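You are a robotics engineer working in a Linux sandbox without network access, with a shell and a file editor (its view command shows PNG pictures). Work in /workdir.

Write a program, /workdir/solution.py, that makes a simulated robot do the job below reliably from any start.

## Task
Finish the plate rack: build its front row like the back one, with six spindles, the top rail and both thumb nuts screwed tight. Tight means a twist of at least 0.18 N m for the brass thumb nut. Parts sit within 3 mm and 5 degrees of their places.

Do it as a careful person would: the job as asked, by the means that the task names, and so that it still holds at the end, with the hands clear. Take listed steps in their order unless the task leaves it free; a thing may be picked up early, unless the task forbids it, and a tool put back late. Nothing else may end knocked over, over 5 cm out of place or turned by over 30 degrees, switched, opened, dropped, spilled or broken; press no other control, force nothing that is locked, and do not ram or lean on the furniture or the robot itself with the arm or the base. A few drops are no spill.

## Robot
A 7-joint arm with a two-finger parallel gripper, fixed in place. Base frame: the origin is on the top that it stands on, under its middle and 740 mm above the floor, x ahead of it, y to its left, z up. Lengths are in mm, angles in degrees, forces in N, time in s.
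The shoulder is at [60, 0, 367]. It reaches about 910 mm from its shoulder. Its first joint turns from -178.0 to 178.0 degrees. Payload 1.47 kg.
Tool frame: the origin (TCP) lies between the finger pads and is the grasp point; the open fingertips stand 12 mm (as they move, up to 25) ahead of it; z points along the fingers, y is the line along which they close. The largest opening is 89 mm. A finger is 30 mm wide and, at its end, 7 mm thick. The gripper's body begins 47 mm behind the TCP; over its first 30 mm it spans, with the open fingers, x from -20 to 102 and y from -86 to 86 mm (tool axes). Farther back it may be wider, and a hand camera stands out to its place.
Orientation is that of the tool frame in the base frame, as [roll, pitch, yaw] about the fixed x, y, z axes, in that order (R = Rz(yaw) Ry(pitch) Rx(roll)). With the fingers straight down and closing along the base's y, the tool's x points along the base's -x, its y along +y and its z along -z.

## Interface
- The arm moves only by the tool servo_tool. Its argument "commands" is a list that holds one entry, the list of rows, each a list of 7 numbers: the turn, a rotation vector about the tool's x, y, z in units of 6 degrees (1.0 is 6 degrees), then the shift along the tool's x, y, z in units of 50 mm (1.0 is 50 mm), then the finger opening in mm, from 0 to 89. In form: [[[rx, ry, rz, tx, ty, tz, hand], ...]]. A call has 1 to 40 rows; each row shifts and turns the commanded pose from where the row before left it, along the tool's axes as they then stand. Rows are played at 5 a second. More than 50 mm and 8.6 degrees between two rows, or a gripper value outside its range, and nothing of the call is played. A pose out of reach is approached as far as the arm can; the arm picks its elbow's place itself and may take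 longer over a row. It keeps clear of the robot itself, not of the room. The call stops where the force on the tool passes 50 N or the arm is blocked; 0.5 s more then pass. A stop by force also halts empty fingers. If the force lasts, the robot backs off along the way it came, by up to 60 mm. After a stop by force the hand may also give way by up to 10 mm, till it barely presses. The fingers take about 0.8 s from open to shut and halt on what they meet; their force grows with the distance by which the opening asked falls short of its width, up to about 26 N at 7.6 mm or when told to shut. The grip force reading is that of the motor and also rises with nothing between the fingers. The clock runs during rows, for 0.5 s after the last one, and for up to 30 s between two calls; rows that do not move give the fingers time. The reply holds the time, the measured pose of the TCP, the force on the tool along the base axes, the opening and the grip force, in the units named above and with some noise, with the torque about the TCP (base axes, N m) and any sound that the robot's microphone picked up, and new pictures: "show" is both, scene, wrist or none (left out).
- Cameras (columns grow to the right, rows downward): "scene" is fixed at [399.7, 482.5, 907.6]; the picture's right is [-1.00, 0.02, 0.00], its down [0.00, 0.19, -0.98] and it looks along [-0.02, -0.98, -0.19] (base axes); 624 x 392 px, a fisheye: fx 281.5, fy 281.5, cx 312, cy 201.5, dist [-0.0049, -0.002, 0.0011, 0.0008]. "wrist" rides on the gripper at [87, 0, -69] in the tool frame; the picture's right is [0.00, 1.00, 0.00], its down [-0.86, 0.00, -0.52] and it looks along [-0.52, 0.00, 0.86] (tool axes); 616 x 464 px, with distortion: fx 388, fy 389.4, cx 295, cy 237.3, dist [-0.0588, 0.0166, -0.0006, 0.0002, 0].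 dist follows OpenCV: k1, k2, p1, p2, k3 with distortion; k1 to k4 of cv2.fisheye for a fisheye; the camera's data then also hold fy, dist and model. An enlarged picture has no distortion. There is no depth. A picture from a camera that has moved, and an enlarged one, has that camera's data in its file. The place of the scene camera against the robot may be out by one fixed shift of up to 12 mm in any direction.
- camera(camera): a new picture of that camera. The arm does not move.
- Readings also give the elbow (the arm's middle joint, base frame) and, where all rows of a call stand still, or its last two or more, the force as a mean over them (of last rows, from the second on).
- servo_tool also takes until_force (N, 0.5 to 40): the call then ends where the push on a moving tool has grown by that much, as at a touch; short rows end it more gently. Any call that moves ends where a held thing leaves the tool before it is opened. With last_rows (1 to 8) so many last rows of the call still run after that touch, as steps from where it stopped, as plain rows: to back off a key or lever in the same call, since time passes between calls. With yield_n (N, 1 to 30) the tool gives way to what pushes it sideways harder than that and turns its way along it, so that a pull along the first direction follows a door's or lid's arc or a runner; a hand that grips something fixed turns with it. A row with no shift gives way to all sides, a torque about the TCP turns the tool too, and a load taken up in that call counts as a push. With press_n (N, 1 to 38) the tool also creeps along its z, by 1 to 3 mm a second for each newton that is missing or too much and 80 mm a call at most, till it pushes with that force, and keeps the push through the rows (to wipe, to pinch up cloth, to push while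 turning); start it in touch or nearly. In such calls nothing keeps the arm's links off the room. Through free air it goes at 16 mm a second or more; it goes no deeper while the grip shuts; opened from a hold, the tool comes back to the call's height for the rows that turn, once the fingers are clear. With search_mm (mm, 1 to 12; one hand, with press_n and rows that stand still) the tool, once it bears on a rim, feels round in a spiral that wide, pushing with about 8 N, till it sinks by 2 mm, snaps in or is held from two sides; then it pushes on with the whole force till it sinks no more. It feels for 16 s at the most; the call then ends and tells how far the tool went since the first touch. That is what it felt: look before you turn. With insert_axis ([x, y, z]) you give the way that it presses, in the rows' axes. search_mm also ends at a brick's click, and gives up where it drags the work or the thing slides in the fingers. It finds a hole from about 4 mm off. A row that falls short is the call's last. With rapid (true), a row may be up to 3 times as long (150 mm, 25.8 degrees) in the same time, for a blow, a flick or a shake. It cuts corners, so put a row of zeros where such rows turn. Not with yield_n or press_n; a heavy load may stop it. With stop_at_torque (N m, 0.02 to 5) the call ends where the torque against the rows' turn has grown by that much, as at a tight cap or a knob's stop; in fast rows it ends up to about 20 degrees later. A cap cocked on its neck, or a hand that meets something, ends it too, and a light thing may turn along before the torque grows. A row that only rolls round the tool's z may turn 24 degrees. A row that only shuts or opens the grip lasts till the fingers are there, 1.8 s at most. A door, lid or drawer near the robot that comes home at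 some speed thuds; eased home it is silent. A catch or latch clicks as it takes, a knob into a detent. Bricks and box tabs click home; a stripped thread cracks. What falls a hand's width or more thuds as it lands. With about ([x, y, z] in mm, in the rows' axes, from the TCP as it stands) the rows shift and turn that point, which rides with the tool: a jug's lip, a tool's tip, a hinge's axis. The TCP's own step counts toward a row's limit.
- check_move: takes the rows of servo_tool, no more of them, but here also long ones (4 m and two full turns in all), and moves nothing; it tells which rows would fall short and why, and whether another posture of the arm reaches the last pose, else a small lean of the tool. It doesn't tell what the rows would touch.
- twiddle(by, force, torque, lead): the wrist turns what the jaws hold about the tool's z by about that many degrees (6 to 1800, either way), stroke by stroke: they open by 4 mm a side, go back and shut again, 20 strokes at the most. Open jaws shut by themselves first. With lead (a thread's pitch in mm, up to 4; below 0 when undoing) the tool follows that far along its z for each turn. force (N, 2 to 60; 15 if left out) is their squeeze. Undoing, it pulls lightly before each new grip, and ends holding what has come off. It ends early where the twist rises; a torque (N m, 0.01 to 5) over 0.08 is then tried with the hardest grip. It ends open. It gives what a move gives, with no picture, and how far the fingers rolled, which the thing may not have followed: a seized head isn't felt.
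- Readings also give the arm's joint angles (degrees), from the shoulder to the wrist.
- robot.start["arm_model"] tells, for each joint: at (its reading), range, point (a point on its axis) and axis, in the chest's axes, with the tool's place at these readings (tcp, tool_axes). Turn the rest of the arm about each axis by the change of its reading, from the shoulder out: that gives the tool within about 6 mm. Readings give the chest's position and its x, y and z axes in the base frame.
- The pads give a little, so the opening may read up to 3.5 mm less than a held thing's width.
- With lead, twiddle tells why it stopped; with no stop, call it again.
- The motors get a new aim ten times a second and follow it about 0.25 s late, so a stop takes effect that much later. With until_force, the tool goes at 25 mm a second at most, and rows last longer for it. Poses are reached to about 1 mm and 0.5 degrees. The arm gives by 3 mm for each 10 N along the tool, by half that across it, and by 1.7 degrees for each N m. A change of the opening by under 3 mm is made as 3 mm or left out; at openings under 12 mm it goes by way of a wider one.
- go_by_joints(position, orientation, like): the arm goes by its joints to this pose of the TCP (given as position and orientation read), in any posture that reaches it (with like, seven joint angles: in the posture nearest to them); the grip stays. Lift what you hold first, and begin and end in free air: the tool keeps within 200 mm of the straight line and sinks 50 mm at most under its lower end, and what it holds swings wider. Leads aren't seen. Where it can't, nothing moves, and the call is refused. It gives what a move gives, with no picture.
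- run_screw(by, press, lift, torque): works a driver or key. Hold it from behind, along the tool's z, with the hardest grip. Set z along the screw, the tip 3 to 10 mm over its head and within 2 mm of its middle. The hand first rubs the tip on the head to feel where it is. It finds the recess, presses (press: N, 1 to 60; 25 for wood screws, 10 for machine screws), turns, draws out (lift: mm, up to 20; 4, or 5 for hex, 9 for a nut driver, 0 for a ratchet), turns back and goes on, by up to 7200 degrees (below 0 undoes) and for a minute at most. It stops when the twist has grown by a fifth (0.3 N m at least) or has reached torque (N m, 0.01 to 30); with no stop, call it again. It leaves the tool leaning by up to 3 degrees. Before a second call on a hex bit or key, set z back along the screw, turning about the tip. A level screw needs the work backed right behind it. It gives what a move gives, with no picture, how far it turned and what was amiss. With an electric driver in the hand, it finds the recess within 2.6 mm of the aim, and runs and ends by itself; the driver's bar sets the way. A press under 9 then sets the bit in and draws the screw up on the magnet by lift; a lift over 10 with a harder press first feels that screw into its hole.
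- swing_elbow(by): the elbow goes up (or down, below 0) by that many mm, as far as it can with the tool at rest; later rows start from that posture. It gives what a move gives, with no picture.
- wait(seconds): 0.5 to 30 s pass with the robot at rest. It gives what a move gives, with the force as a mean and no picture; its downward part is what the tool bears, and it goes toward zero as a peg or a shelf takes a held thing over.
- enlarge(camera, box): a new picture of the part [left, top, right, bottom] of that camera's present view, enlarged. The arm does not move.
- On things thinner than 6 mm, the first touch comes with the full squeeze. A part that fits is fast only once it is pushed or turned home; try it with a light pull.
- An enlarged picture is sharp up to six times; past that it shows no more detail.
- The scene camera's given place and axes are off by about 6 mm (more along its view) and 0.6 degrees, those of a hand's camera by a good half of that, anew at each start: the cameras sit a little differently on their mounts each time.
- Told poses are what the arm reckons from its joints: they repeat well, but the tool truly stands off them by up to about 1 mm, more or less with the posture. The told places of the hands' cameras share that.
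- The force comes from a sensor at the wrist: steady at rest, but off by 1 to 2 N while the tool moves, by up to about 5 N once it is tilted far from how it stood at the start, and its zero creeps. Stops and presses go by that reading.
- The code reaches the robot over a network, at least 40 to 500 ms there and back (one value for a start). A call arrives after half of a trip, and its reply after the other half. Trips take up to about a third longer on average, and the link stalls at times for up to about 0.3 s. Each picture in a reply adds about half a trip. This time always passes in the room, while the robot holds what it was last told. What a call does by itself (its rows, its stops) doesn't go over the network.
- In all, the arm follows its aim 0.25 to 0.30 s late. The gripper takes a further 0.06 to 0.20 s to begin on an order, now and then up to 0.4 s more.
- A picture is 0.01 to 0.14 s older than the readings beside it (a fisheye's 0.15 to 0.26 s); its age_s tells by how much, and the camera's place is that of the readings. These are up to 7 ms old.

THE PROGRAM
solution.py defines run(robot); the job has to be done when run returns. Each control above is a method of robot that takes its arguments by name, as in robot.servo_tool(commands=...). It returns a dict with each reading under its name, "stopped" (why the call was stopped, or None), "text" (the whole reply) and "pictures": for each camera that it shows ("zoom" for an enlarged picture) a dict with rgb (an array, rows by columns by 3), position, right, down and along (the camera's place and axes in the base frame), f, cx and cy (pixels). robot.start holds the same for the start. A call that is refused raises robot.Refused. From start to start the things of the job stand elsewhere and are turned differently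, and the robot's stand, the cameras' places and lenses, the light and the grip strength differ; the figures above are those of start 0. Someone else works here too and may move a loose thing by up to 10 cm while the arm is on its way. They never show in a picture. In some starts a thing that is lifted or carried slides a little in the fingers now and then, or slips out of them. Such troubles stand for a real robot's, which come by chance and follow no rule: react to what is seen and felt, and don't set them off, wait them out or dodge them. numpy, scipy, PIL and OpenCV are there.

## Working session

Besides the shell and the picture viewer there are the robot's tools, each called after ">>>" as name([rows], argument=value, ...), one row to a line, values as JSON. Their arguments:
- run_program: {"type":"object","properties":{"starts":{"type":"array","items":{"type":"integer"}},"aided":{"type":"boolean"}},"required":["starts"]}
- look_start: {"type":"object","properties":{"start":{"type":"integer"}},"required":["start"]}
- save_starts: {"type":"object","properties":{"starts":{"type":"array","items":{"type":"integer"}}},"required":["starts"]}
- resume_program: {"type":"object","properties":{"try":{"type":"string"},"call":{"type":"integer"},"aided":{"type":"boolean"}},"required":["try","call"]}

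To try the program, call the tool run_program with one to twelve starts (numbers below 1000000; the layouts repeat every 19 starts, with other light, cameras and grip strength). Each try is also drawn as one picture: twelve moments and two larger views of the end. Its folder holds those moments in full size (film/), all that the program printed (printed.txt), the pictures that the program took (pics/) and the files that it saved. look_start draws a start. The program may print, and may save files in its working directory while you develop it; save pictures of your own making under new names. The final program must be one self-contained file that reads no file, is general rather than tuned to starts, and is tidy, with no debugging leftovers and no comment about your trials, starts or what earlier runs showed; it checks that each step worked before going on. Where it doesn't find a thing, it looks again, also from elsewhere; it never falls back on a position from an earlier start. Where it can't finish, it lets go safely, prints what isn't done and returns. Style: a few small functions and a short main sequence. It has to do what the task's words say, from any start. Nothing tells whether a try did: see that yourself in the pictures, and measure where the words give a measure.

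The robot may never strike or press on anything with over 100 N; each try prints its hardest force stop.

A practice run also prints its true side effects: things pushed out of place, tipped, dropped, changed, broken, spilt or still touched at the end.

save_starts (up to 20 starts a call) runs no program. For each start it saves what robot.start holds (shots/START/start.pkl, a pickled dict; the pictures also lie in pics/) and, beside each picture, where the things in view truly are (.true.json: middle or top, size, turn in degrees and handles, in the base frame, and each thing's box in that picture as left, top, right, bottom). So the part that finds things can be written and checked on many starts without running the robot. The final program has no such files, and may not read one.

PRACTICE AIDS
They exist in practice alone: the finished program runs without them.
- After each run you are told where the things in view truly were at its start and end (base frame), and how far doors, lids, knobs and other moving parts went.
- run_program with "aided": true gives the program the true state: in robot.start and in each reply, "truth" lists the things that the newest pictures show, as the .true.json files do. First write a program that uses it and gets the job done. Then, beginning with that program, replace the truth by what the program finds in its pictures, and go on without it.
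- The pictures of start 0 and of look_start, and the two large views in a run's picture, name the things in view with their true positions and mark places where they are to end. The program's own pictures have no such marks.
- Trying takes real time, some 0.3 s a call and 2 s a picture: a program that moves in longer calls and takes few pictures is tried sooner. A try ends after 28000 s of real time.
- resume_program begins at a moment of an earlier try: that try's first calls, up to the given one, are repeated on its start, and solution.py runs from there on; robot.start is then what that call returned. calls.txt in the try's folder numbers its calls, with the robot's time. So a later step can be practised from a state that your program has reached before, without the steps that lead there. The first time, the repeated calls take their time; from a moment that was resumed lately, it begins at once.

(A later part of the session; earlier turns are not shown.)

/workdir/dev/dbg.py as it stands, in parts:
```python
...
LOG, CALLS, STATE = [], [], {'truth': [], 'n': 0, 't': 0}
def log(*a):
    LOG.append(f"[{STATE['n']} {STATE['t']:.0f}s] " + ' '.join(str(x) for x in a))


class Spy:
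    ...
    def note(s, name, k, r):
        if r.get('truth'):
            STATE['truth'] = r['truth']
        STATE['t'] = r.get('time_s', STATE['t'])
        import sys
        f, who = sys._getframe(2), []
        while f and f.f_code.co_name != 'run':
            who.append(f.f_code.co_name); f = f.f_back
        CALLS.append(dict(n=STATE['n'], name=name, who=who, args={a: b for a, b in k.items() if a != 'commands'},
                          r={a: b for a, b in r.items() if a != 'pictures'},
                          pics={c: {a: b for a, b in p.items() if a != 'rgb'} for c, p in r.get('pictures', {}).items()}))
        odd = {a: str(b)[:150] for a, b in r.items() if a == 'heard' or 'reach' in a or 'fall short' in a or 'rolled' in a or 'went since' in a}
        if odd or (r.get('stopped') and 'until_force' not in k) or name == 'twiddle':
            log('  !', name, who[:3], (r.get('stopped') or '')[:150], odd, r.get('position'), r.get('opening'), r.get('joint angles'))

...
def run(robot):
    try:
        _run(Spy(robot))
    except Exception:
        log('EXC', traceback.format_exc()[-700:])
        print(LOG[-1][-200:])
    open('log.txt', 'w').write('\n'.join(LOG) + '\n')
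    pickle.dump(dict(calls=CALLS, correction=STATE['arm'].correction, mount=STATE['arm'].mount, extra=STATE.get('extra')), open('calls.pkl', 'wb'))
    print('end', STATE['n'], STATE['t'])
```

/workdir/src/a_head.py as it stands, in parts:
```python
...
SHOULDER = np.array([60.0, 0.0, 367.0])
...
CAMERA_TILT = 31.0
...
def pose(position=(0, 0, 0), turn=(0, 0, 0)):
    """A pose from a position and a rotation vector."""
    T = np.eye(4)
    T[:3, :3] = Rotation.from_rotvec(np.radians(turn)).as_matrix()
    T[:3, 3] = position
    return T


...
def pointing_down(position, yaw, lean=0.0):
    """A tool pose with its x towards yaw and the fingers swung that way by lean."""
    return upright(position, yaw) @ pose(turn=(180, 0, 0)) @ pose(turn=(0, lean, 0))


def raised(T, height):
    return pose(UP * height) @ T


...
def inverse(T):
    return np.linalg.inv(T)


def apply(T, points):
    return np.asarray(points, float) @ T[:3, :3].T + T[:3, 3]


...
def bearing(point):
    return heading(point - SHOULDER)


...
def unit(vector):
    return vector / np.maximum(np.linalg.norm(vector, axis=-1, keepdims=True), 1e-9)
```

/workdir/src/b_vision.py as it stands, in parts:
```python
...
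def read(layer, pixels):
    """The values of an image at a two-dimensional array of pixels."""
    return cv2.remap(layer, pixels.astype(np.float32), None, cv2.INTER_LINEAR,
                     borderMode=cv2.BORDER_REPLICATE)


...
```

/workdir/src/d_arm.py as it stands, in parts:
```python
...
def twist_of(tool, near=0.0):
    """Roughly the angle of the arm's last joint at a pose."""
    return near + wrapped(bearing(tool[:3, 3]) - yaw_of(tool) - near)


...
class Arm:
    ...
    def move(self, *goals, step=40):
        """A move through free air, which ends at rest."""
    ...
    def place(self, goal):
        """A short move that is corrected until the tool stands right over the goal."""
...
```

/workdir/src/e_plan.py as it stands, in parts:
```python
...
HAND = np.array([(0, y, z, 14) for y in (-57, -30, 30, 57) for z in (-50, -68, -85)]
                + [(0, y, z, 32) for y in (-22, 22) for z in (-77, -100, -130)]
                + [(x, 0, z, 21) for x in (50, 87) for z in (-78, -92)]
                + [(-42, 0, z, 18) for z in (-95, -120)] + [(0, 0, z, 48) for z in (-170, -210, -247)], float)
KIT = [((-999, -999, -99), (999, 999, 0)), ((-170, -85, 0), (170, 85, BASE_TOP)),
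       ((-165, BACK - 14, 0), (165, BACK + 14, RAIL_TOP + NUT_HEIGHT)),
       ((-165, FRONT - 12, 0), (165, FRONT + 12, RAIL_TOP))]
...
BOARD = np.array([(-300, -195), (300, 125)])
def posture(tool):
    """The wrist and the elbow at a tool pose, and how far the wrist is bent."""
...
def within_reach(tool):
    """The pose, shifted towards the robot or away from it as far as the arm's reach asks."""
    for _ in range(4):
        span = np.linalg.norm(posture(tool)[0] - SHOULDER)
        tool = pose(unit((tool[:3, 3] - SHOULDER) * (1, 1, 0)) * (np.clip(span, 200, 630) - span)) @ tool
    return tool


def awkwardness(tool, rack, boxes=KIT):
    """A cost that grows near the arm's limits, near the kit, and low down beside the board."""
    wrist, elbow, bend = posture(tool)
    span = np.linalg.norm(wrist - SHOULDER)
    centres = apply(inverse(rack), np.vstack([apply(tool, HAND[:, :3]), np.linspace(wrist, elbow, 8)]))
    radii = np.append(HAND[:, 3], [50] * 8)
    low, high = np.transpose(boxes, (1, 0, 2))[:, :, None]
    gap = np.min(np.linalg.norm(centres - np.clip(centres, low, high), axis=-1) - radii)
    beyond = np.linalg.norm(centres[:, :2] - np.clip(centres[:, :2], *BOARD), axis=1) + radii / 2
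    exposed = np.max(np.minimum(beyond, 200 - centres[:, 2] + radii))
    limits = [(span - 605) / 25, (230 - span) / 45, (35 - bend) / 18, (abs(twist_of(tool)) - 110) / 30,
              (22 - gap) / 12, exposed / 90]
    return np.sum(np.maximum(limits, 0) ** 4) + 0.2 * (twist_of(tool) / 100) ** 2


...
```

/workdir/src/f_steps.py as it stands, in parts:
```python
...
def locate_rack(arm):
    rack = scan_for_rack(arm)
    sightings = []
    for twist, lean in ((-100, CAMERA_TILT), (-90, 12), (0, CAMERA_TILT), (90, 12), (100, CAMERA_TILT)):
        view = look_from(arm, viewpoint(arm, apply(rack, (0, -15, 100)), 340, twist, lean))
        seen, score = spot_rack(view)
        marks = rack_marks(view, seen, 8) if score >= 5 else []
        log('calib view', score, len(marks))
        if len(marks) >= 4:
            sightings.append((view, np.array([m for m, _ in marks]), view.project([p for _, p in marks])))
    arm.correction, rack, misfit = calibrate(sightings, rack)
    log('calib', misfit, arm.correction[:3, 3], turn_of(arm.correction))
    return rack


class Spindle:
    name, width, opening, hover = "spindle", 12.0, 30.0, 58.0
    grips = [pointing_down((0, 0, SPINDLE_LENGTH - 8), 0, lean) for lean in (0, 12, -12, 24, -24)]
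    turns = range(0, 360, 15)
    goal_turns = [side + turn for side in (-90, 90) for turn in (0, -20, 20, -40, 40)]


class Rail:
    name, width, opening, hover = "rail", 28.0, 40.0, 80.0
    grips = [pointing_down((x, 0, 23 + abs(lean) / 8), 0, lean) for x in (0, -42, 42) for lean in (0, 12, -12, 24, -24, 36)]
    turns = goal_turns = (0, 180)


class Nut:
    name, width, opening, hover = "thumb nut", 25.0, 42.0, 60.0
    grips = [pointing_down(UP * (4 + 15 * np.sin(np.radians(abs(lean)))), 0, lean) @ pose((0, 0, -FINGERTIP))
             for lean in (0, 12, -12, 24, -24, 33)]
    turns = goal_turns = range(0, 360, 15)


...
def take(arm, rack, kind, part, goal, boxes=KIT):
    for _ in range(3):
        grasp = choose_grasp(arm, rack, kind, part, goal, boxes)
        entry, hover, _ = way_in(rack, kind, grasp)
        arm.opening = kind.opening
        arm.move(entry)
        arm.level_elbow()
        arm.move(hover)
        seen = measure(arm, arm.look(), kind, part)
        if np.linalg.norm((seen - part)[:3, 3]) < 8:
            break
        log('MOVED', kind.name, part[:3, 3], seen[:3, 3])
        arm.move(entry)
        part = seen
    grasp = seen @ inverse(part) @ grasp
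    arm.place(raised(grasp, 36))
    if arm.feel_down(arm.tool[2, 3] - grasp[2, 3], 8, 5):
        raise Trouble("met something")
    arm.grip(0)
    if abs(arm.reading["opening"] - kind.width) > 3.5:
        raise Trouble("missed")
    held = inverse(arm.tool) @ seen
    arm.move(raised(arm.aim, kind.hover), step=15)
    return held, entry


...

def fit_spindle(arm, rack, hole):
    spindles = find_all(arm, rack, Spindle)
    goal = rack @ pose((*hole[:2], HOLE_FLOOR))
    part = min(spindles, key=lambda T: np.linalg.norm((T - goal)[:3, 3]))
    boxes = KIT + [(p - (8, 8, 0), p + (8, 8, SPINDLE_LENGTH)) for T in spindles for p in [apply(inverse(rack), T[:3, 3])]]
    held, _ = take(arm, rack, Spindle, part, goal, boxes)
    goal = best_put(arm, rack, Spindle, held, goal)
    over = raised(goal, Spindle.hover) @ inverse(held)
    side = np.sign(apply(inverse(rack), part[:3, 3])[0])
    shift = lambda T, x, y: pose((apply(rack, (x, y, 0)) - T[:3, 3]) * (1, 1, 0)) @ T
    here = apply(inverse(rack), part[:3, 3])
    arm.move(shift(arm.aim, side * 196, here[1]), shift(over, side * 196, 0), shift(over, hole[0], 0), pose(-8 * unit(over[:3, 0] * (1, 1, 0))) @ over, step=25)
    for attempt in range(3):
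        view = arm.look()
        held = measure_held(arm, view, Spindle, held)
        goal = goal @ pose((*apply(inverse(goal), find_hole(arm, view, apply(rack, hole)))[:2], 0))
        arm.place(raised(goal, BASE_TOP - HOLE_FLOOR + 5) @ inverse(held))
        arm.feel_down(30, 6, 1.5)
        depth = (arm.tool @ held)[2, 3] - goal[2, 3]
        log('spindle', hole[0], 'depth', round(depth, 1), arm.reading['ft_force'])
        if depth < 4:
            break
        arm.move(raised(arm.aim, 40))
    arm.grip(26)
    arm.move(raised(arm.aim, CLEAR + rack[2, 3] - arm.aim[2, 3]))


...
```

>>> run_program(starts=[6], aided=true)

```text
start 6: the program ran to its end; ended at 775 s after 221 calls; force stops 0; side effects: none; picture: runs/014_start6/film.png
truly, at the start (base frame, mm): plate rack middle [351.0, 406.0, 111.0], turned -90.0 degrees; maple spindle middle [277.0, 646.0, 100.0], turned -90.0 degrees; maple spindle middle [347.0, 646.0, 100.0], turned -90.0 degrees; maple spindle middle [417.0, 646.0, 100.0], turned -90.0 degrees; maple spindle middle [274.0, 166.0, 100.0], turned -90.0 degrees; maple spindle middle [344.0, 166.0, 100.0], turned -90.0 degrees; maple spindle middle [414.0, 166.0, 100.0], turned -90.0 degrees; walnut top rail middle [196.0, 407.0, 33.0], turned -90.0 degrees; brass thumb nut middle [202.0, 647.0, 22.0], turned -90.0 degrees; brass thumb nut middle [199.0, 167.0, 22.0], turned -90.0 degrees; plate rack kit board middle [316.0, 406.0, 19.0], turned -90.0 degrees
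truly, at the end (base frame, mm): plate rack middle [346.0, 404.0, 111.0], turned -91.0 degrees; maple spindle middle [287.0, 425.0, 104.0], turned -126.0 degrees; maple spindle middle [287.0, 467.0, 104.0], turned -110.0 degrees; maple spindle middle [288.0, 509.0, 104.0], turned -110.0 degrees; maple spindle middle [286.0, 383.0, 104.0], turned -96.0 degrees; maple spindle middle [286.0, 341.0, 104.0], turned -83.0 degrees; maple spindle middle [285.0, 299.0, 104.0], turned -81.0 degrees; walnut top rail middle [287.0, 404.0, 183.0], turned -91.0 degrees; brass thumb nut middle [288.0, 551.0, 200.0], turned -106.0 degrees; brass thumb nut middle [285.0, 257.0, 200.0], turned -75.0 degrees; plate rack kit board middle [316.0, 406.0, 19.0], turned -90.0 degrees
end 221 774.5
```

```bash
cd /workdir; cut -c1-330 runs/014_start6/log.txt
```

```text
[5 14s]   ! swing_elbow ['level_elbow', 'look_from', 'locate_rack']  {'out of reach, approached as far as the arm can': 'row 1'} [365.9, 385.8, 344.2] 88.8 [62.5, 15.2, -27.2, 98.7, 33.3, 86.3, -128.4]
[6 14s] calib view 11.869208007695812 12
[8 19s]   ! swing_elbow ['level_elbow', 'look_from', 'locate_rack']  {'out of reach, approached as far as the arm can': 'row 1'} [297.6, 424.5, 343.5] 88.8 [76.2, 2.6, -21.2, 112.1, 14.4, 66.3, -96.7]
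[9 19s] calib view 11.911812569623027 12
[11 24s] calib view 11.92643857620918 12
[13 30s]   ! swing_elbow ['level_elbow', 'look_from', 'locate_rack']  {'out of reach, approached as far as the arm can': 'row 1'} [367.1, 376.3, 343.7] 88.8 [31.4, 2.5, 25.0, 112.1, -14.0, 66.3, 96.2]
[14 30s] calib view 11.961394475735373 12
[16 34s]   ! swing_elbow ['level_elbow', 'look_from', 'locate_rack']  {'out of reach, approached as far as the arm can': 'row 1'} [305.6, 425.3, 345.1] 88.8 [46.0, 15.3, 30.7, 98.8, -33.9, 86.7, 128.9]
[17 34s] calib view 11.95330117078469 12
[17 34s] calib 0.12452495388667031 [-3.2 -3.8 -6.2] [ 0.3  0.3 -0.1]
[19 41s]   ! swing_elbow ['level_elbow', 'look_from']  {'out of reach, approached as far as the arm can': 'row 1'} [265.9, 530.8, 312.5] 88.8 [32.3, 6.4, 26.8, 130.5, -72.4, -5.3, 63.5]
[23 47s]   ! check_move ['can_reach', 'choose_grasp', 'take']  {'every row is in reach': ''} None None None
[23 47s] option spindle 0.05 r 681.0 twist -4.0 lean 0.0 x 0.0 span 608.0 bend 64.0 True
[37 72s] held spindle off [ 0.2  0.1 -0.2] tilt 0  12.0
[37 72s] hole [-0.6 -0.2  0. ]
[42 86s] spindle -21.0 depth 1.0 [0.0, 0.3, 0.3]
[45 89s]   ! check_move ['can_reach', 'choose_grasp', 'take']  {'every row is in reach': ''} None None None
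[45 89s] option spindle 0.09 r 707.0 twist 6.0 lean 12.0 x 0.0 span 583.0 bend 45.0 True
[56 107s] held spindle off [ 0.   0.  -0.1] tilt 0  12.0
[56 107s] hole [-0.5 -0.   0. ]
[58 116s] spindle -63.0 depth 0.9 [0.0, 0.2, 0.3]
[61 120s]   ! check_move ['can_reach', 'choose_grasp', 'take']  {'every row is in reach': ''} None None None
[61 120s] option spindle 0.21 r 738.0 twist 1.0 lean 12.0 x 0.0 span 614.0 bend 51.0 True
[73 138s] held spindle off [-0.6 -0.2  0.2] tilt 1  12.0
[73 138s] hole [-0.6 -0.2  0. ]
[78 152s] spindle -105.0 depth 0.8 [0.5, 0.2, 0.5]
[81 156s]   ! check_move ['can_reach', 'choose_grasp', 'take']  {'every row is in reach': ''} None None None
[81 156s] option spindle 0.08 r 271.0 twist -7.0 lean -12.0 x 0.0 span 257.0 bend 49.0 True
[95 179s] held spindle off [ 0.7 -0.4  0.5] tilt 0  12.0
[95 179s] hole [-0.6 -0.4  0. ]
[100 193s] spindle 21.0 depth 0.9 [0.7, -0.2, 0.2]
[103 196s]   ! check_move ['can_reach', 'choose_grasp', 'take']  {'every row is in reach': ''} None None None
[103 196s] option spindle 0.01 r 329.0 twist 0.0 lean 0.0 x 0.0 span 260.0 bend 34.0 True
[116 217s] held spindle off [ 1.1  0.2 -0.7] tilt 0  11.6
[116 217s] hole [-0.5 -0.2  0. ]
[121 231s] spindle 63.0 depth 1.7 [0.5, 0.3, 0.5]
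[124 234s]   ! check_move ['can_reach', 'choose_grasp', 'take']  {'every row is in reach': ''} None None None
[124 234s] option spindle 0.0 r 391.0 twist -5.0 lean 0.0 x 0.0 span 320.0 bend 35.0 True
[136 253s] held spindle off [-0.6  0.7  0.2] tilt 0  12.0
[136 253s] hole [-0.4 -0.3  0. ]
[138 262s] spindle 105.0 depth 1.0 [1.2, 0.0, 0.4]
[143 268s]   ! check_move ['can_reach', 'choose_grasp', 'take']  {'every row is in reach': ''} None None None
[143 268s] option rail 1.0 r 428.0 twist -19.0 lean -12.0 x 0.0 span 407.0 bend 35.0 True
[154 289s] held rail off [-0.1  0.9 -0.1] tilt 0  28.1
[157 302s] rail depth 0.7 [0.6, -0.5, -0.2]
[162 309s]   ! check_move ['can_reach', 'choose_grasp', 'take']  {'every row is in reach': ''} None None None
[162 309s] option thumb nut 0.03 r 661.0 twist 18.0 lean 0.0 x 0.0 span 590.0 bend 47.0 True
[175 333s] held thumb nut off [ 0.4 -0.1  0.4] tilt 0  25.2
[180 344s] nut depth 7.0 [0.8, -0.3, 0.1]
[186 415s]   ! twiddle ['fit_nut']  {'fingers rolled': '1070.0'} [291.0, 553.0, 225.1] 38.4 [74.8, 31.2, -9.1, 91.7, 5.3, 58.1, 174.3]
[187 476s]   ! twiddle ['fit_nut']  {'fingers rolled': '900.0'} [291.6, 553.4, 222.4] 38.4 [73.0, 31.4, -7.3, 91.6, 5.1, 58.0, 174.8]
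[188 537s]   ! twiddle ['fit_nut']  {'fingers rolled': '519.0'} [291.7, 553.7, 221.1] 38.8 [78.2, 31.9, -13.7, 91.9, 9.2, 57.7, 175.3]
[189 559s]   ! twiddle ['fit_nut'] the twist at the wrist rose to the torque asked for {'fingers rolled': '21.0'} [291.3, 553.4, 220.6] 39.6 [55.5, 32.2, 14.5, 91.5, -8.6, 58.1, 31.2]
[193 563s]   ! check_move ['can_reach', 'choose_grasp', 'take']  {'would fall short': "row 19 (row 19: the arm would meet the robot's body; short by 22.0 mm and 0.0 degrees; no clear posture reaches the last pose from here; it does with "} None None None
[193 563s] option thumb nut 0.4 r 224.0 twist -38.0 lean -24.0 x 0.0 span 248.0 bend 27.0 False
[194 563s]   ! check_move ['can_reach', 'choose_grasp', 'take']  {'every row is in reach': ''} None None None
[194 563s] option thumb nut 0.53 r 223.0 twist 48.0 lean -24.0 x 10.0 span 239.0 bend 24.0 True
[205 586s] held thumb nut off [ 1.  -0.6 -1. ] tilt 1  25.2
[209 595s] nut depth 1.1 [0.8, -0.8, -1.3]
[210 604s]   ! servo_tool ['play', 'fit_nut'] stopped in row 1: it sank and bears again, or is held from two sides; the commanded pose is now the measured one {'the tool went since the first touch': '[-5.8, -1.4, -0.5]'} [293.0, 262.4, 231.4] 25.2 [37.2, 3.4, 8.0, 128.2, 5.1, 71.7, 13.0]
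[210 604s] nut depth after search 7.0 [-1.1, -0.7, -1.0]
[215 674s]   ! twiddle ['fit_nut']  {'fingers rolled': '1080.0'} [285.0, 257.5, 225.6] 38.8 [2.8, -21.5, 46.3, 150.0, 21.3, 48.0, 167.5]
[216 735s]   ! twiddle ['fit_nut']  {'fingers rolled': '900.0'} [285.4, 256.9, 223.4] 39.2 [2.1, -21.7, 46.6, 150.5, 22.9, 47.4, 166.5]
[217 769s]   ! twiddle ['fit_nut'] the twist at the wrist rose to the torque asked for {'fingers rolled': '207.0'} [285.6, 257.6, 223.0] 39.6 [33.4, -15.6, 15.3, 151.1, 6.7, 44.5, -28.1]
[220 774s]   ! swing_elbow ['level_elbow', 'look_from']  {'out of reach, approached as far as the arm can': 'row 1'} [273.0, 373.1, 379.7] 39.6 [58.5, -29.9, 1.8, 148.3, 1.9, 30.6, -1.3]
```

View /workdir/runs/014_start6/film.png

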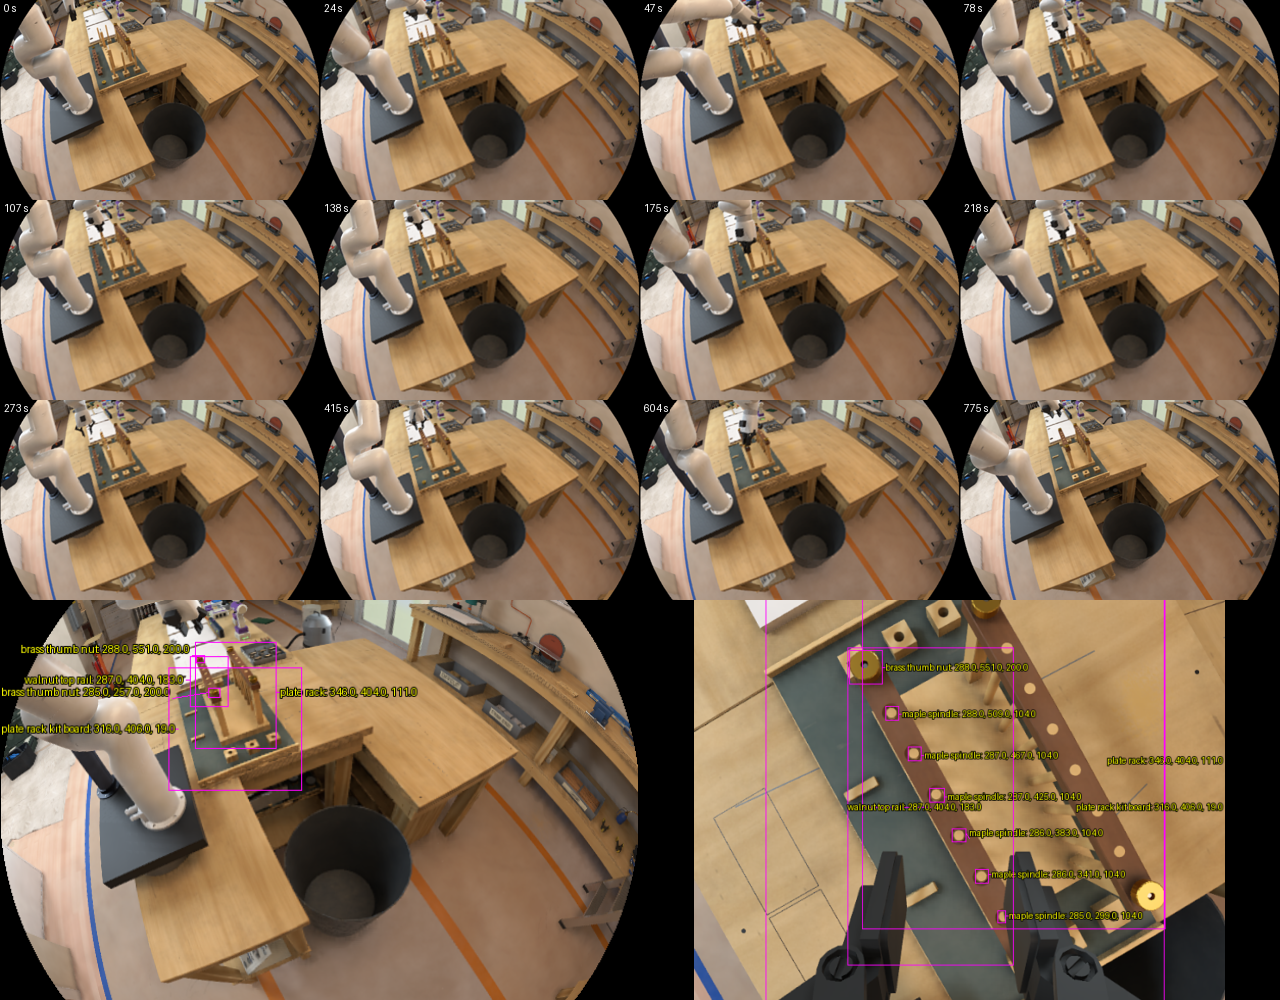

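```bash
cd /workdir; python - <<'E'
import re
s=open('src/e_plan.py').read()
a=s.index('def awkwardness')
s=s[:a]+'''def strain(tool):
    """A cost that grows near the limits of the arm."""
    wrist, _, bend = posture(tool)
    span, twist = np.linalg.norm(wrist - SHOULDER), abs(twist_of(tool))
    limits = [(span - 605) / 25, (230 - span) / 45, (35 - bend) / 18, (twist - 110) / 30]
    return np.sum(np.maximum(limits, 0) ** 4) + 0.2 * (twist / 100) ** 2


def awkwardness(tool, rack, boxes=KIT):
    """The strain, and a cost for an arm that comes near the kit or low down beside the board."""
    wrist, elbow, _ = posture(tool)
    centres = apply(inverse(rack), np.vstack([apply(tool, HAND[:, :3]), np.linspace(wrist, elbow, 8)]))
    radii = np.append(HAND[:, 3], [50] * 8)
    low, high = np.transpose(boxes, (1, 0, 2))[:, :, None]
    gap = np.min(np.linalg.norm(centres - np.clip(centres, low, high), axis=-1) - radii)
    beyond = np.linalg.norm(centres[:, :2] - np.clip(centres[:, :2], *BOARD), axis=1) + radii / 2
    exposed = np.max(np.minimum(beyond, 200 - centres[:, 2] + radii))
    return strain(tool) + max(0, (22 - gap) / 12) ** 4 + max(0, exposed / 90) ** 4


def viewpoint(arm, target, distance, twist=0.0, slant=0.0):
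    """An easy tool pose from which the camera looks down at a point, about slant off the vertical."""
    options = []
    for extra in range(-24, 33, 8):
        tool = pointing_down((0, 0, 0), bearing(target) - twist, CAMERA_TILT + slant + extra)
        camera = tool @ arm.mount
        wanted = pose(target - distance * camera[:3, 2] - camera[:3, 3]) @ tool
        tool = within_reach(wanted)
        options.append((strain(tool) + (extra / 24) ** 2 + np.sum((tool - wanted) ** 2) / 60 ** 2, tool))
    return min(options, key=lambda option: option[0])[1]


'''
open('src/e_plan.py','w').write(s)
s=open('src/f_steps.py').read()
s=s.replace("((-100, CAMERA_TILT), (-90, 12), (0, CAMERA_TILT), (90, 12), (100, CAMERA_TILT))","((-100, 0), (-90, -20), (0, 0), (90, -20), (100, 0))").replace("for twist, lean in","for twist, slant in").replace("340, twist, lean","340, twist, slant")
s=re.sub(r", 0, CAMERA_TILT \+ np.clip.*?, 0, 25\)\)\)","))",s)
open('src/f_steps.py','w').write(s)
s=open('dev/dbg.py').read()
s=s.replace("if a == 'heard' or 'reach' in a or","if a == 'heard' or ('out of reach' in a and name != 'swing_elbow') or")
open('dev/dbg.py','w').write(s)
E
grep -n viewpoint src/f_steps.py; cat src/a_head.py src/b_vision.py src/d_arm.py src/e_plan.py src/f_steps.py dev/aided.py dev/dbg.py > solution.py; python -c "import solution"
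```

```text
15:            rack, score = spot_rack(look_from(arm, viewpoint(arm, target, 560)))
28:        view = look_from(arm, viewpoint(arm, apply(rack, (0, -15, 100)), 340, twist, slant))
191:        look_from(arm, viewpoint(arm, apply(rack, (side * 220, -50, 60)), 360))
194:    look_from(arm, viewpoint(arm, apply(rack, (0, -100, 60)), 360))
197:        view = look_from(arm, viewpoint(arm, apply(rack, (x, -60, 100)), 320))
199:    look_from(arm, viewpoint(arm, apply(rack, (0, -60, 170)), 300, 0))
```

>>> run_program(starts=[0,4,8,9,13,17,18,11], aided=true)

```text
start 0: the program ran to its end; ended at 201 s after 137 calls; force stops 0; side effects: none; picture: runs/015_start0/film.png
truly, at the start (base frame, mm): plate rack middle [574.0, 78.0, 231.0], turned 90.0 degrees; maple spindle middle [648.0, -163.0, 220.0], turned 90.0 degrees; maple spindle middle [578.0, -162.0, 220.0], turned 90.0 degrees; maple spindle middle [508.0, -162.0, 220.0], turned 90.0 degrees; maple spindle middle [650.0, 317.0, 220.0], turned 90.0 degrees; maple spindle middle [580.0, 318.0, 220.0], turned 90.0 degrees; maple spindle middle [510.0, 318.0, 220.0], turned 90.0 degrees; walnut top rail middle [729.0, 77.0, 153.0], turned 90.0 degrees; brass thumb nut middle [723.0, -163.0, 142.0], turned 90.0 degrees; brass thumb nut middle [725.0, 317.0, 142.0], turned 90.0 degrees
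truly, at the end (base frame, mm): plate rack middle [574.0, 78.0, 231.0], turned 90.0 degrees; maple spindle middle [634.0, 56.0, 224.0], turned 104.0 degrees; maple spindle middle [634.0, 14.0, 224.0], turned 104.0 degrees; maple spindle middle [634.0, 99.0, 224.0], turned 79.0 degrees; maple spindle middle [634.0, 141.0, 224.0], turned 79.0 degrees; maple spindle middle [664.0, 292.0, 161.0], turned 71.0 degrees; walnut top rail middle [729.0, 77.0, 153.0], turned 90.0 degrees; plate rack kit board middle [609.0, 78.0, 139.0], turned 90.0 degrees
e 426, in move
    raise Trouble(f"the arm was stopped: {stopped}")
<run_path>.Trouble: the arm was stopped: stopped in row 8: the held thing left the tool; the commanded pose is now the measured one

end 137 201.4

start 4: the program ran to its end; ended at 753 s after 228 calls; force stops 0; side effects: none; picture: runs/015_start4/film.png
truly, at the start (base frame, mm): plate rack middle [583.0, 180.0, 231.0], turned 91.0 degrees; maple spindle middle [661.0, -59.0, 220.0], turned 91.0 degrees; maple spindle middle [591.0, -60.0, 220.0], turned 91.0 degrees; maple spindle middle [521.0, -61.0, 220.0], turned 91.0 degrees; maple spindle middle [655.0, 421.0, 220.0], turned 91.0 degrees; maple spindle middle [585.0, 420.0, 220.0], turned 91.0 degrees; maple spindle middle [515.0, 419.0, 220.0], turned 91.0 degrees; walnut top rail middle [738.0, 182.0, 153.0], turned 91.0 degrees; brass thumb nut middle [736.0, -58.0, 142.0], turned 91.0 degrees; brass thumb nut middle [730.0, 422.0, 142.0], turned 91.0 degrees
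truly, at the end (base frame, mm): plate rack middle [583.0, 180.0, 231.0], turned 91.0 degrees; maple spindle middle [643.0, 160.0, 224.0], turned 112.0 degrees; maple spindle middle [644.0, 118.0, 224.0], turned 112.0 degrees; maple spindle middle [644.0, 76.0, 224.0], turned 122.0 degrees; maple spindle middle [642.0, 202.0, 224.0], turned 66.0 degrees; maple spindle middle [642.0, 244.0, 224.0], turned 66.0 degrees; maple spindle middle [641.0, 286.0, 224.0], turned 74.0 degrees; walnut top rail middle [643.0, 182.0, 303.0], turned 91.0 degrees; brass thumb nut middle [645.0, 34.0, 320.0], turned 92.0 degrees; brass thumb nut middle [641.0, 328.0, 320.0], turned 82.0 degrees; plate rack kit board middle [618.0, 180.0, 139.0], turned 91.0 degrees
end 228 753.0

start 8: the program ran to its end; ended at 249 s after 149 calls; force stops 0; side effects: none; picture: runs/015_start8/film.png
truly, at the start (base frame, mm): plate rack middle [350.0, 112.0, 111.0], turned -89.0 degrees; maple spindle middle [272.0, 351.0, 100.0], turned -89.0 degrees; maple spindle middle [342.0, 352.0, 100.0], turned -89.0 degrees; maple spindle middle [412.0, 353.0, 100.0], turned -89.0 degrees; maple spindle middle [279.0, -129.0, 100.0], turned -89.0 degrees; maple spindle middle [349.0, -128.0, 100.0], turned -89.0 degrees; maple spindle middle [419.0, -127.0, 100.0], turned -89.0 degrees; walnut top rail middle [195.0, 109.0, 33.0], turned -89.0 degrees; brass thumb nut middle [182.0, 330.0, 22.0], turned -5.0 degrees; brass thumb nut middle [204.0, -131.0, 22.0], turned -89.0 degrees
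truly, at the end (base frame, mm): plate rack middle [350.0, 112.0, 111.0], turned -89.0 degrees; maple spindle middle [290.0, 132.0, 104.0], turned -108.0 degrees; maple spindle middle [289.0, 174.0, 104.0], turned -93.0 degrees; maple spindle middle [289.0, 216.0, 104.0], turned -93.0 degrees; maple spindle middle [291.0, 90.0, 104.0], turned -37.0 degrees; maple spindle middle [291.0, 48.0, 104.0], turned -59.0 degrees; maple spindle middle [292.0, 6.0, 104.0], turned -74.0 degrees; walnut top rail middle [195.0, 109.0, 33.0], turned -89.0 degrees; brass thumb nut middle [182.0, 330.0, 22.0], turned -5.0 degrees; brass thumb nut middle [204.0, -131.0, 22.0], turned -89.0 degrees; plate rack kit board middle [315.0, 111.0, 19.0], turned -89.0 degrees
    ~~~~~~~~^^^^^^
  File "solution.py", line 426, in move
    raise Trouble(f"the arm was stopped: {stopped}")
<run_path>.Trouble: the arm was stopped: out of reach, approached as far as the arm can

end 149 249.0

start 9: the program ran to its end; ended at 82 s after 50 calls; force stops 0; side effects: none; picture: runs/015_start9/film.png
truly, at the start (base frame, mm): plate rack middle [430.0, -377.0, 111.0], turned -177.0 degrees; maple spindle middle [666.0, -291.0, 100.0], turned -177.0 degrees; maple spindle middle [670.0, -361.0, 100.0], turned -177.0 degrees; maple spindle middle [673.0, -431.0, 100.0], turned -177.0 degrees; maple spindle middle [187.0, -313.0, 100.0], turned -177.0 degrees; maple spindle middle [190.0, -383.0, 100.0], turned -177.0 degrees; maple spindle middle [193.0, -452.0, 100.0], turned -177.0 degrees; walnut top rail middle [423.0, -222.0, 33.0], turned -177.0 degrees; brass thumb nut middle [660.0, -202.0, 22.0], turned 35.0 degrees; brass thumb nut middle [183.0, -238.0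, 22.0], turned -177.0 degrees; plate rack kit board middle [428.0, -342.0, 19.0], turned -177.0 degrees
truly, at the end (base frame, mm): plate rack middle [430.0, -377.0, 111.0], turned -177.0 degrees; maple spindle middle [448.0, -316.0, 104.0], turned 165.0 degrees; maple spindle middle [626.0, -365.0, 100.0], turned 170.0 degrees; maple spindle middle [673.0, -431.0, 100.0], turned -177.0 degrees; maple spindle middle [187.0, -313.0, 100.0], turned -177.0 degrees; maple spindle middle [190.0, -383.0, 100.0], turned -177.0 degrees; maple spindle middle [193.0, -452.0, 100.0], turned -177.0 degrees; walnut top rail middle [423.0, -222.0, 33.0], turned -177.0 degrees; brass thumb nut middle [660.0, -202.0, 22.0], turned 35.0 degrees; plate rack kit board middle [428.0, -342.0, 19.0], turned -177.0 degrees; cup hinge middle [785.0, -570.0, 22.0], turned 175.0 degrees; cup hinge middle [783.0, -620.0, 22.0], turned -178.0 degrees; cup hinge middle [858.0, -567.0, 22.0], turned 178.0 degrees; cup hinge middle [787.0, -672.0, 22.0], turned -177.0 degrees; cup hinge middle [861.0, -619.0, 22.0], turned -179.0 degrees; cup hinge tray middle [860.0, -620.0, 15.0], turned -180.0 degrees
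e 426, in move
    raise Trouble(f"the arm was stopped: {stopped}")
<run_path>.Trouble: the arm was stopped: stopped in row 7: the held thing left the tool; the commanded pose is now the measured one

end 50 82.1

start 13: the program ran to its end; ended at 651 s after 216 calls; force stops 0; side effects: none; picture: runs/015_start13/film.png
truly, at the start (base frame, mm): plate rack middle [589.0, 2.0, 111.0], turned -134.0 degrees; maple spindle middle [701.0, 227.0, 100.0], turned -134.0 degrees; maple spindle middle [751.0, 179.0, 100.0], turned -134.0 degrees; maple spindle middle [802.0, 130.0, 100.0], turned -134.0 degrees; maple spindle middle [369.0, -120.0, 100.0], turned -134.0 degrees; maple spindle middle [419.0, -168.0, 100.0], turned -134.0 degrees; maple spindle middle [470.0, -217.0, 100.0], turned -134.0 degrees; walnut top rail middle [477.0, 109.0, 33.0], turned -134.0 degrees; brass thumb nut middle [629.0, 288.0, 22.0], turned 123.0 degrees; brass thumb nut middle [315.0, -68.0, 22.0], turned -134.0 degrees
truly, at the end (base frame, mm): plate rack middle [588.0, 2.0, 111.0], turned -134.0 degrees; maple spindle middle [560.0, 59.0, 104.0], turned -152.0 degrees; maple spindle middle [589.0, 89.0, 104.0], turned -152.0 degrees; maple spindle middle [618.0, 119.0, 104.0], turned 168.0 degrees; maple spindle middle [531.0, 29.0, 104.0], turned -123.0 degrees; maple spindle middle [501.0, -1.0, 104.0], turned -107.0 degrees; maple spindle middle [472.0, -31.0, 104.0], turned -123.0 degrees; walnut top rail middle [545.0, 43.0, 183.0], turned -134.0 degrees; brass thumb nut middle [647.0, 149.0, 200.0], turned 102.0 degrees; brass thumb nut middle [443.0, -62.0, 200.0], turned -128.0 degrees; plate rack kit board middle [564.0, 26.0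, 19.0], turned -134.0 degrees
end 216 650.7

start 17: the program ran to its end; ended at 293 s after 157 calls; force stops 0; side effects: none; picture: runs/015_start17/film.png
truly, at the start (base frame, mm): plate rack middle [414.0, 417.0, 111.0], turned -89.0 degrees; maple spindle middle [335.0, 656.0, 100.0], turned -89.0 degrees; maple spindle middle [405.0, 657.0, 100.0], turned -89.0 degrees; maple spindle middle [475.0, 658.0, 100.0], turned -89.0 degrees; maple spindle middle [343.0, 176.0, 100.0], turned -89.0 degrees; maple spindle middle [413.0, 177.0, 100.0], turned -89.0 degrees; maple spindle middle [483.0, 178.0, 100.0], turned -89.0 degrees; walnut top rail middle [259.0, 415.0, 33.0], turned -89.0 degrees; brass thumb nut middle [276.0, 636.0, 22.0], turned 37.0 degrees; brass thumb nut middle [268.0, 175.0, 22.0], turned -89.0 degrees
truly, at the end (base frame, mm): plate rack middle [414.0, 417.0, 111.0], turned -89.0 degrees; maple spindle middle [353.0, 437.0, 104.0], turned -107.0 degrees; maple spindle middle [353.0, 479.0, 104.0], turned -164.0 degrees; maple spindle middle [352.0, 521.0, 104.0], turned -149.0 degrees; maple spindle middle [354.0, 395.0, 104.0], turned -79.0 degrees; maple spindle middle [355.0, 353.0, 104.0], turned -79.0 degrees; maple spindle middle [356.0, 311.0, 104.0], turned -79.0 degrees; walnut top rail middle [306.0, 429.0, 23.0], turned -88.0 degrees; brass thumb nut middle [276.0, 636.0, 22.0], turned 37.0 degrees; brass thumb nut middle [268.0, 175.0, 22.0], turned -89.0 degrees; plate rack kit board middle [379.0, 417.0, 19.0], turned -89.0 degrees
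e 426, in move
    raise Trouble(f"the arm was stopped: {stopped}")
<run_path>.Trouble: the arm was stopped: stopped in row 6: the held thing left the tool; the commanded pose is now the measured one

end 157 293.2

start 18: the program ran to its end; ended at 155 s after 94 calls; force stops 0; side effects: none; picture: runs/015_start18/film.png
truly, at the start (base frame, mm): plate rack middle [344.0, 158.0, 111.0], turned -89.0 degrees; maple spindle middle [266.0, 398.0, 100.0], turned -89.0 degrees; maple spindle middle [336.0, 398.0, 100.0], turned -89.0 degrees; maple spindle middle [406.0, 399.0, 100.0], turned -89.0 degrees; maple spindle middle [271.0, -82.0, 100.0], turned -89.0 degrees; maple spindle middle [341.0, -82.0, 100.0], turned -89.0 degrees; maple spindle middle [411.0, -81.0, 100.0], turned -89.0 degrees; walnut top rail middle [189.0, 157.0, 33.0], turned -89.0 degrees; brass thumb nut middle [196.0, -83.0, 22.0], turned -89.0 degrees; plate rack kit board middle [309.0, 158.0, 19.0], turned -89.0 degrees
truly, at the end (base frame, mm): plate rack middle [344.0, 158.0, 111.0], turned -89.0 degrees; maple spindle middle [283.0, 179.0, 104.0], turned -108.0 degrees; maple spindle middle [283.0, 221.0, 104.0], turned -109.0 degrees; maple spindle middle [283.0, 263.0, 104.0], turned -94.0 degrees; maple spindle middle [355.0, 4.0, 81.0], turned -56.0 degrees; maple spindle middle [341.0, -82.0, 100.0], turned -89.0 degrees; maple spindle middle [411.0, -81.0, 100.0], turned -89.0 degrees; walnut top rail middle [189.0, 157.0, 33.0], turned -89.0 degrees; brass thumb nut middle [196.0, -83.0, 22.0], turned -89.0 degrees; plate rack kit board middle [309.0, 158.0, 19.0], turned -89.0 degrees
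e 426, in move
    raise Trouble(f"the arm was stopped: {stopped}")
<run_path>.Trouble: the arm was stopped: stopped in row 9: the held thing left the tool; the commanded pose is now the measured one

end 94 154.9

start 11: the program ran to its end; ended at 690 s after 242 calls; force stops 0; side effects: none; picture: runs/015_start11/film.png
truly, at the start (base frame, mm): plate rack middle [427.0, -369.0, 111.0], turned 178.0 degrees; maple spindle middle [664.0, -275.0, 100.0], turned -178.0 degrees; maple spindle middle [667.0, -345.0, 100.0], turned -178.0 degrees; maple spindle middle [669.0, -415.0, 100.0], turned -178.0 degrees; maple spindle middle [184.0, -291.0, 100.0], turned -178.0 degrees; maple spindle middle [187.0, -361.0, 100.0], turned -178.0 degrees; maple spindle middle [189.0, -431.0, 100.0], turned -178.0 degrees; walnut top rail middle [422.0, -203.0, 33.0], turned -178.0 degrees; brass thumb nut middle [662.0, -200.0, 22.0], turned -178.0 degrees; brass thumb nut middle [182.0, -216.0, 22.0], turned -178.0 degrees
truly, at the end (base frame, mm): plate rack middle [427.0, -368.0, 111.0], turned 178.0 degrees; maple spindle middle [450.0, -309.0, 104.0], turned 160.0 degrees; maple spindle middle [492.0, -310.0, 104.0], turned 161.0 degrees; maple spindle middle [534.0, -312.0, 104.0], turned 160.0 degrees; maple spindle middle [408.0, -308.0, 104.0], turned -170.0 degrees; maple spindle middle [366.0, -306.0, 104.0], turned -155.0 degrees; maple spindle middle [324.0, -305.0, 104.0], turned -170.0 degrees; walnut top rail middle [429.0, -308.0, 183.0], turned 178.0 degrees; brass thumb nut middle [576.0, -313.0, 200.0], turned 161.0 degrees; brass thumb nut middle [282.0, -304.0, 200.0], turned 178.0 degrees; plate rack kit board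 middle [426.0, -323.0, 19.0], turned -178.0 degrees
end 242 689.2
```

```bash
cd /workdir; grep -hE "SLID|MOVED|heard|left the|out of reach|False|fall short" runs/015_start{0,4,8,9,13,17,18,11}/log.txt | grep -v "^<run" | cut -c1-300; cat > dev/ends.py <<'E'
import sys
from PIL import Image
ims=[Image.open(f'{d}/film.png').crop((0,600,1280,1000)) for d in sys.argv[1:]]
M=Image.new('RGB',(1280,400*len(ims)))
for i,im in enumerate(ims): M.paste(im,(0,400*i))
M.save('pics/m.png')
E
python dev/ends.py runs/015_start{0,9,17,18}
```

```text
[137 201s]   ! servo_tool ['play', 'move', 'fit_spindle'] stopped in row 8: the held thing left the tool; the commanded pose is now the measured one {} [575.5, 225.8, 359.2] 0.0 [29.1, 17.5, -6.7, 89.4, 2.4, 73.6, 2.4]
[212 544s] held thumb nut off [ 0.3 -0.  -0.2] tilt 2 SLID 25.2
[149 249s]   ! servo_tool ['play', 'move', 'look_from']  {'out of reach, approached as far as the arm can': 'row 9 (row 9: joint 2, 4 at its end (1 is at the shoulder); short by 12.0 mm and 6.0 degrees)'} [216.7, 64.4, 305.4] 25.5 [4.0, -115.7, 9.1, 181.1, 16.9, 91.0, -16.8]
[50 82s]   ! servo_tool ['play', 'move', 'fit_spindle'] stopped in row 7: the held thing left the tool; the commanded pose is now the measured one {} [590.4, -369.5, 240.3] 0.0 [-32.0, 30.4, -2.6, 93.6, -2.0, 44.0, 14.4]
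[157 293s]   ! servo_tool ['play', 'move', 'fit_rail'] stopped in row 6: the held thing left the tool; the commanded pose is now the measured one {'heard': 'thud'} [260.1, 438.8, 240.8] 0.0 [74.2, 16.0, -7.4, 109.9, -2.7, 65.1, -22.9]
[94 155s]   ! servo_tool ['play', 'move', 'fit_spindle'] stopped in row 9: the held thing left the tool; the commanded pose is now the measured one {} [339.0, -40.1, 239.9] 0.0 [4.8, -22.2, -7.5, 152.4, -11.7, 60.5, -30.4]
```

View /workdir/pics/m.png

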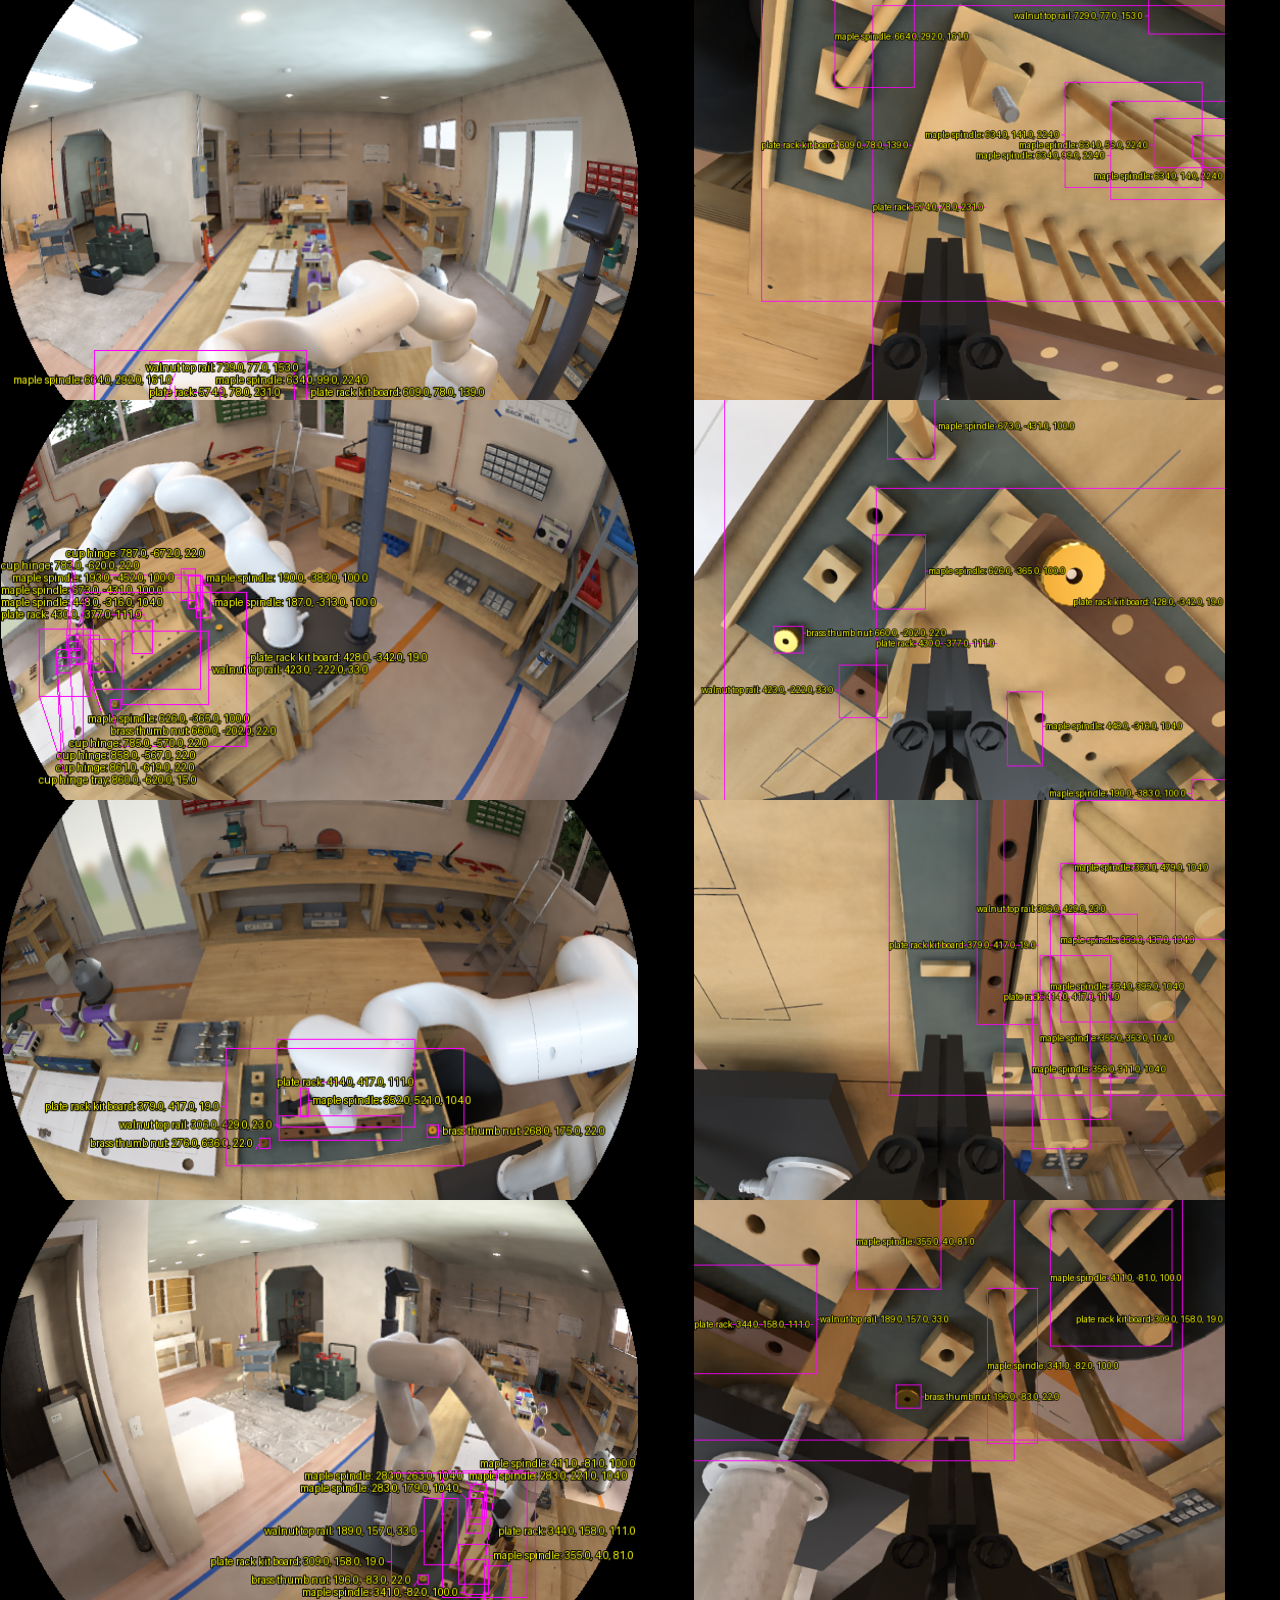

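```bash
cd /workdir; python - <<'E'
import re
s=open('src/f_steps.py').read()
s=s.replace('name, width, opening, hover = "spindle", 12.0, 30.0, 58.0','name, width, opening, hover, lift = "spindle", 12.0, 30.0, 66.0, 34.0')
s=s.replace('name, width, opening, hover = "rail", 28.0, 40.0, 80.0','name, width, opening, hover, lift = "rail", 28.0, 40.0, 80.0, 80.0')
s=s.replace('name, width, opening, hover = "thumb nut", 25.0, 42.0, 60.0','name, width, opening, hover, lift = "thumb nut", 25.0, 42.0, 60.0, 60.0')
s=s.replace("SPINDLE_LENGTH - 8","SPINDLE_LENGTH - 18").replace("arm.move(raised(arm.aim, kind.hover), step=15)","arm.move(raised(arm.aim, kind.lift), step=10)")
s=s.replace("for turn in (0, -20, 20, -40, 40)]","for turn in (-30, 30, -45, 45)]")
s=s.replace("raised(goal, Spindle.hover)","raised(goal, Spindle.lift)").replace("pose(-8 * unit(over[:3, 0] * (1, 1, 0))) @ over, step=25)","pose(-14 * unit(over[:3, 0] * (1, 1, 0))) @ over, step=9)")
s=s.replace("arm.place(raised(grasp, 36))","arm.place(raised(grasp, kind.hover - 15))")
s=s.replace("        fit_spindle(arm, rack, hole)\n","        fit_spindle(arm, rack, hole)\n    return\n")
open('src/f_steps.py','w').write(s)
s=open('dev/dbg.py').read()
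s=s.replace("        print(LOG[-1][-200:])","""        print(LOG[-1].strip().split('\\n')[-1][:150])
        Spy(robot).wait(seconds=3)
        log('AFTER', [(t['centre'], t['yaw'], t['tilt']) for t in STATE['truth'] if t['tilt'] or abs(t['centre'][2] % 120 - 102) > 3 and 'spindle' in t['name']])""")
open('dev/dbg.py','w').write(s)
E
cat src/a_head.py src/b_vision.py src/d_arm.py src/e_plan.py src/f_steps.py dev/aided.py dev/dbg.py > solution.py; python -c "import solution"
```

```text
(no output)
```

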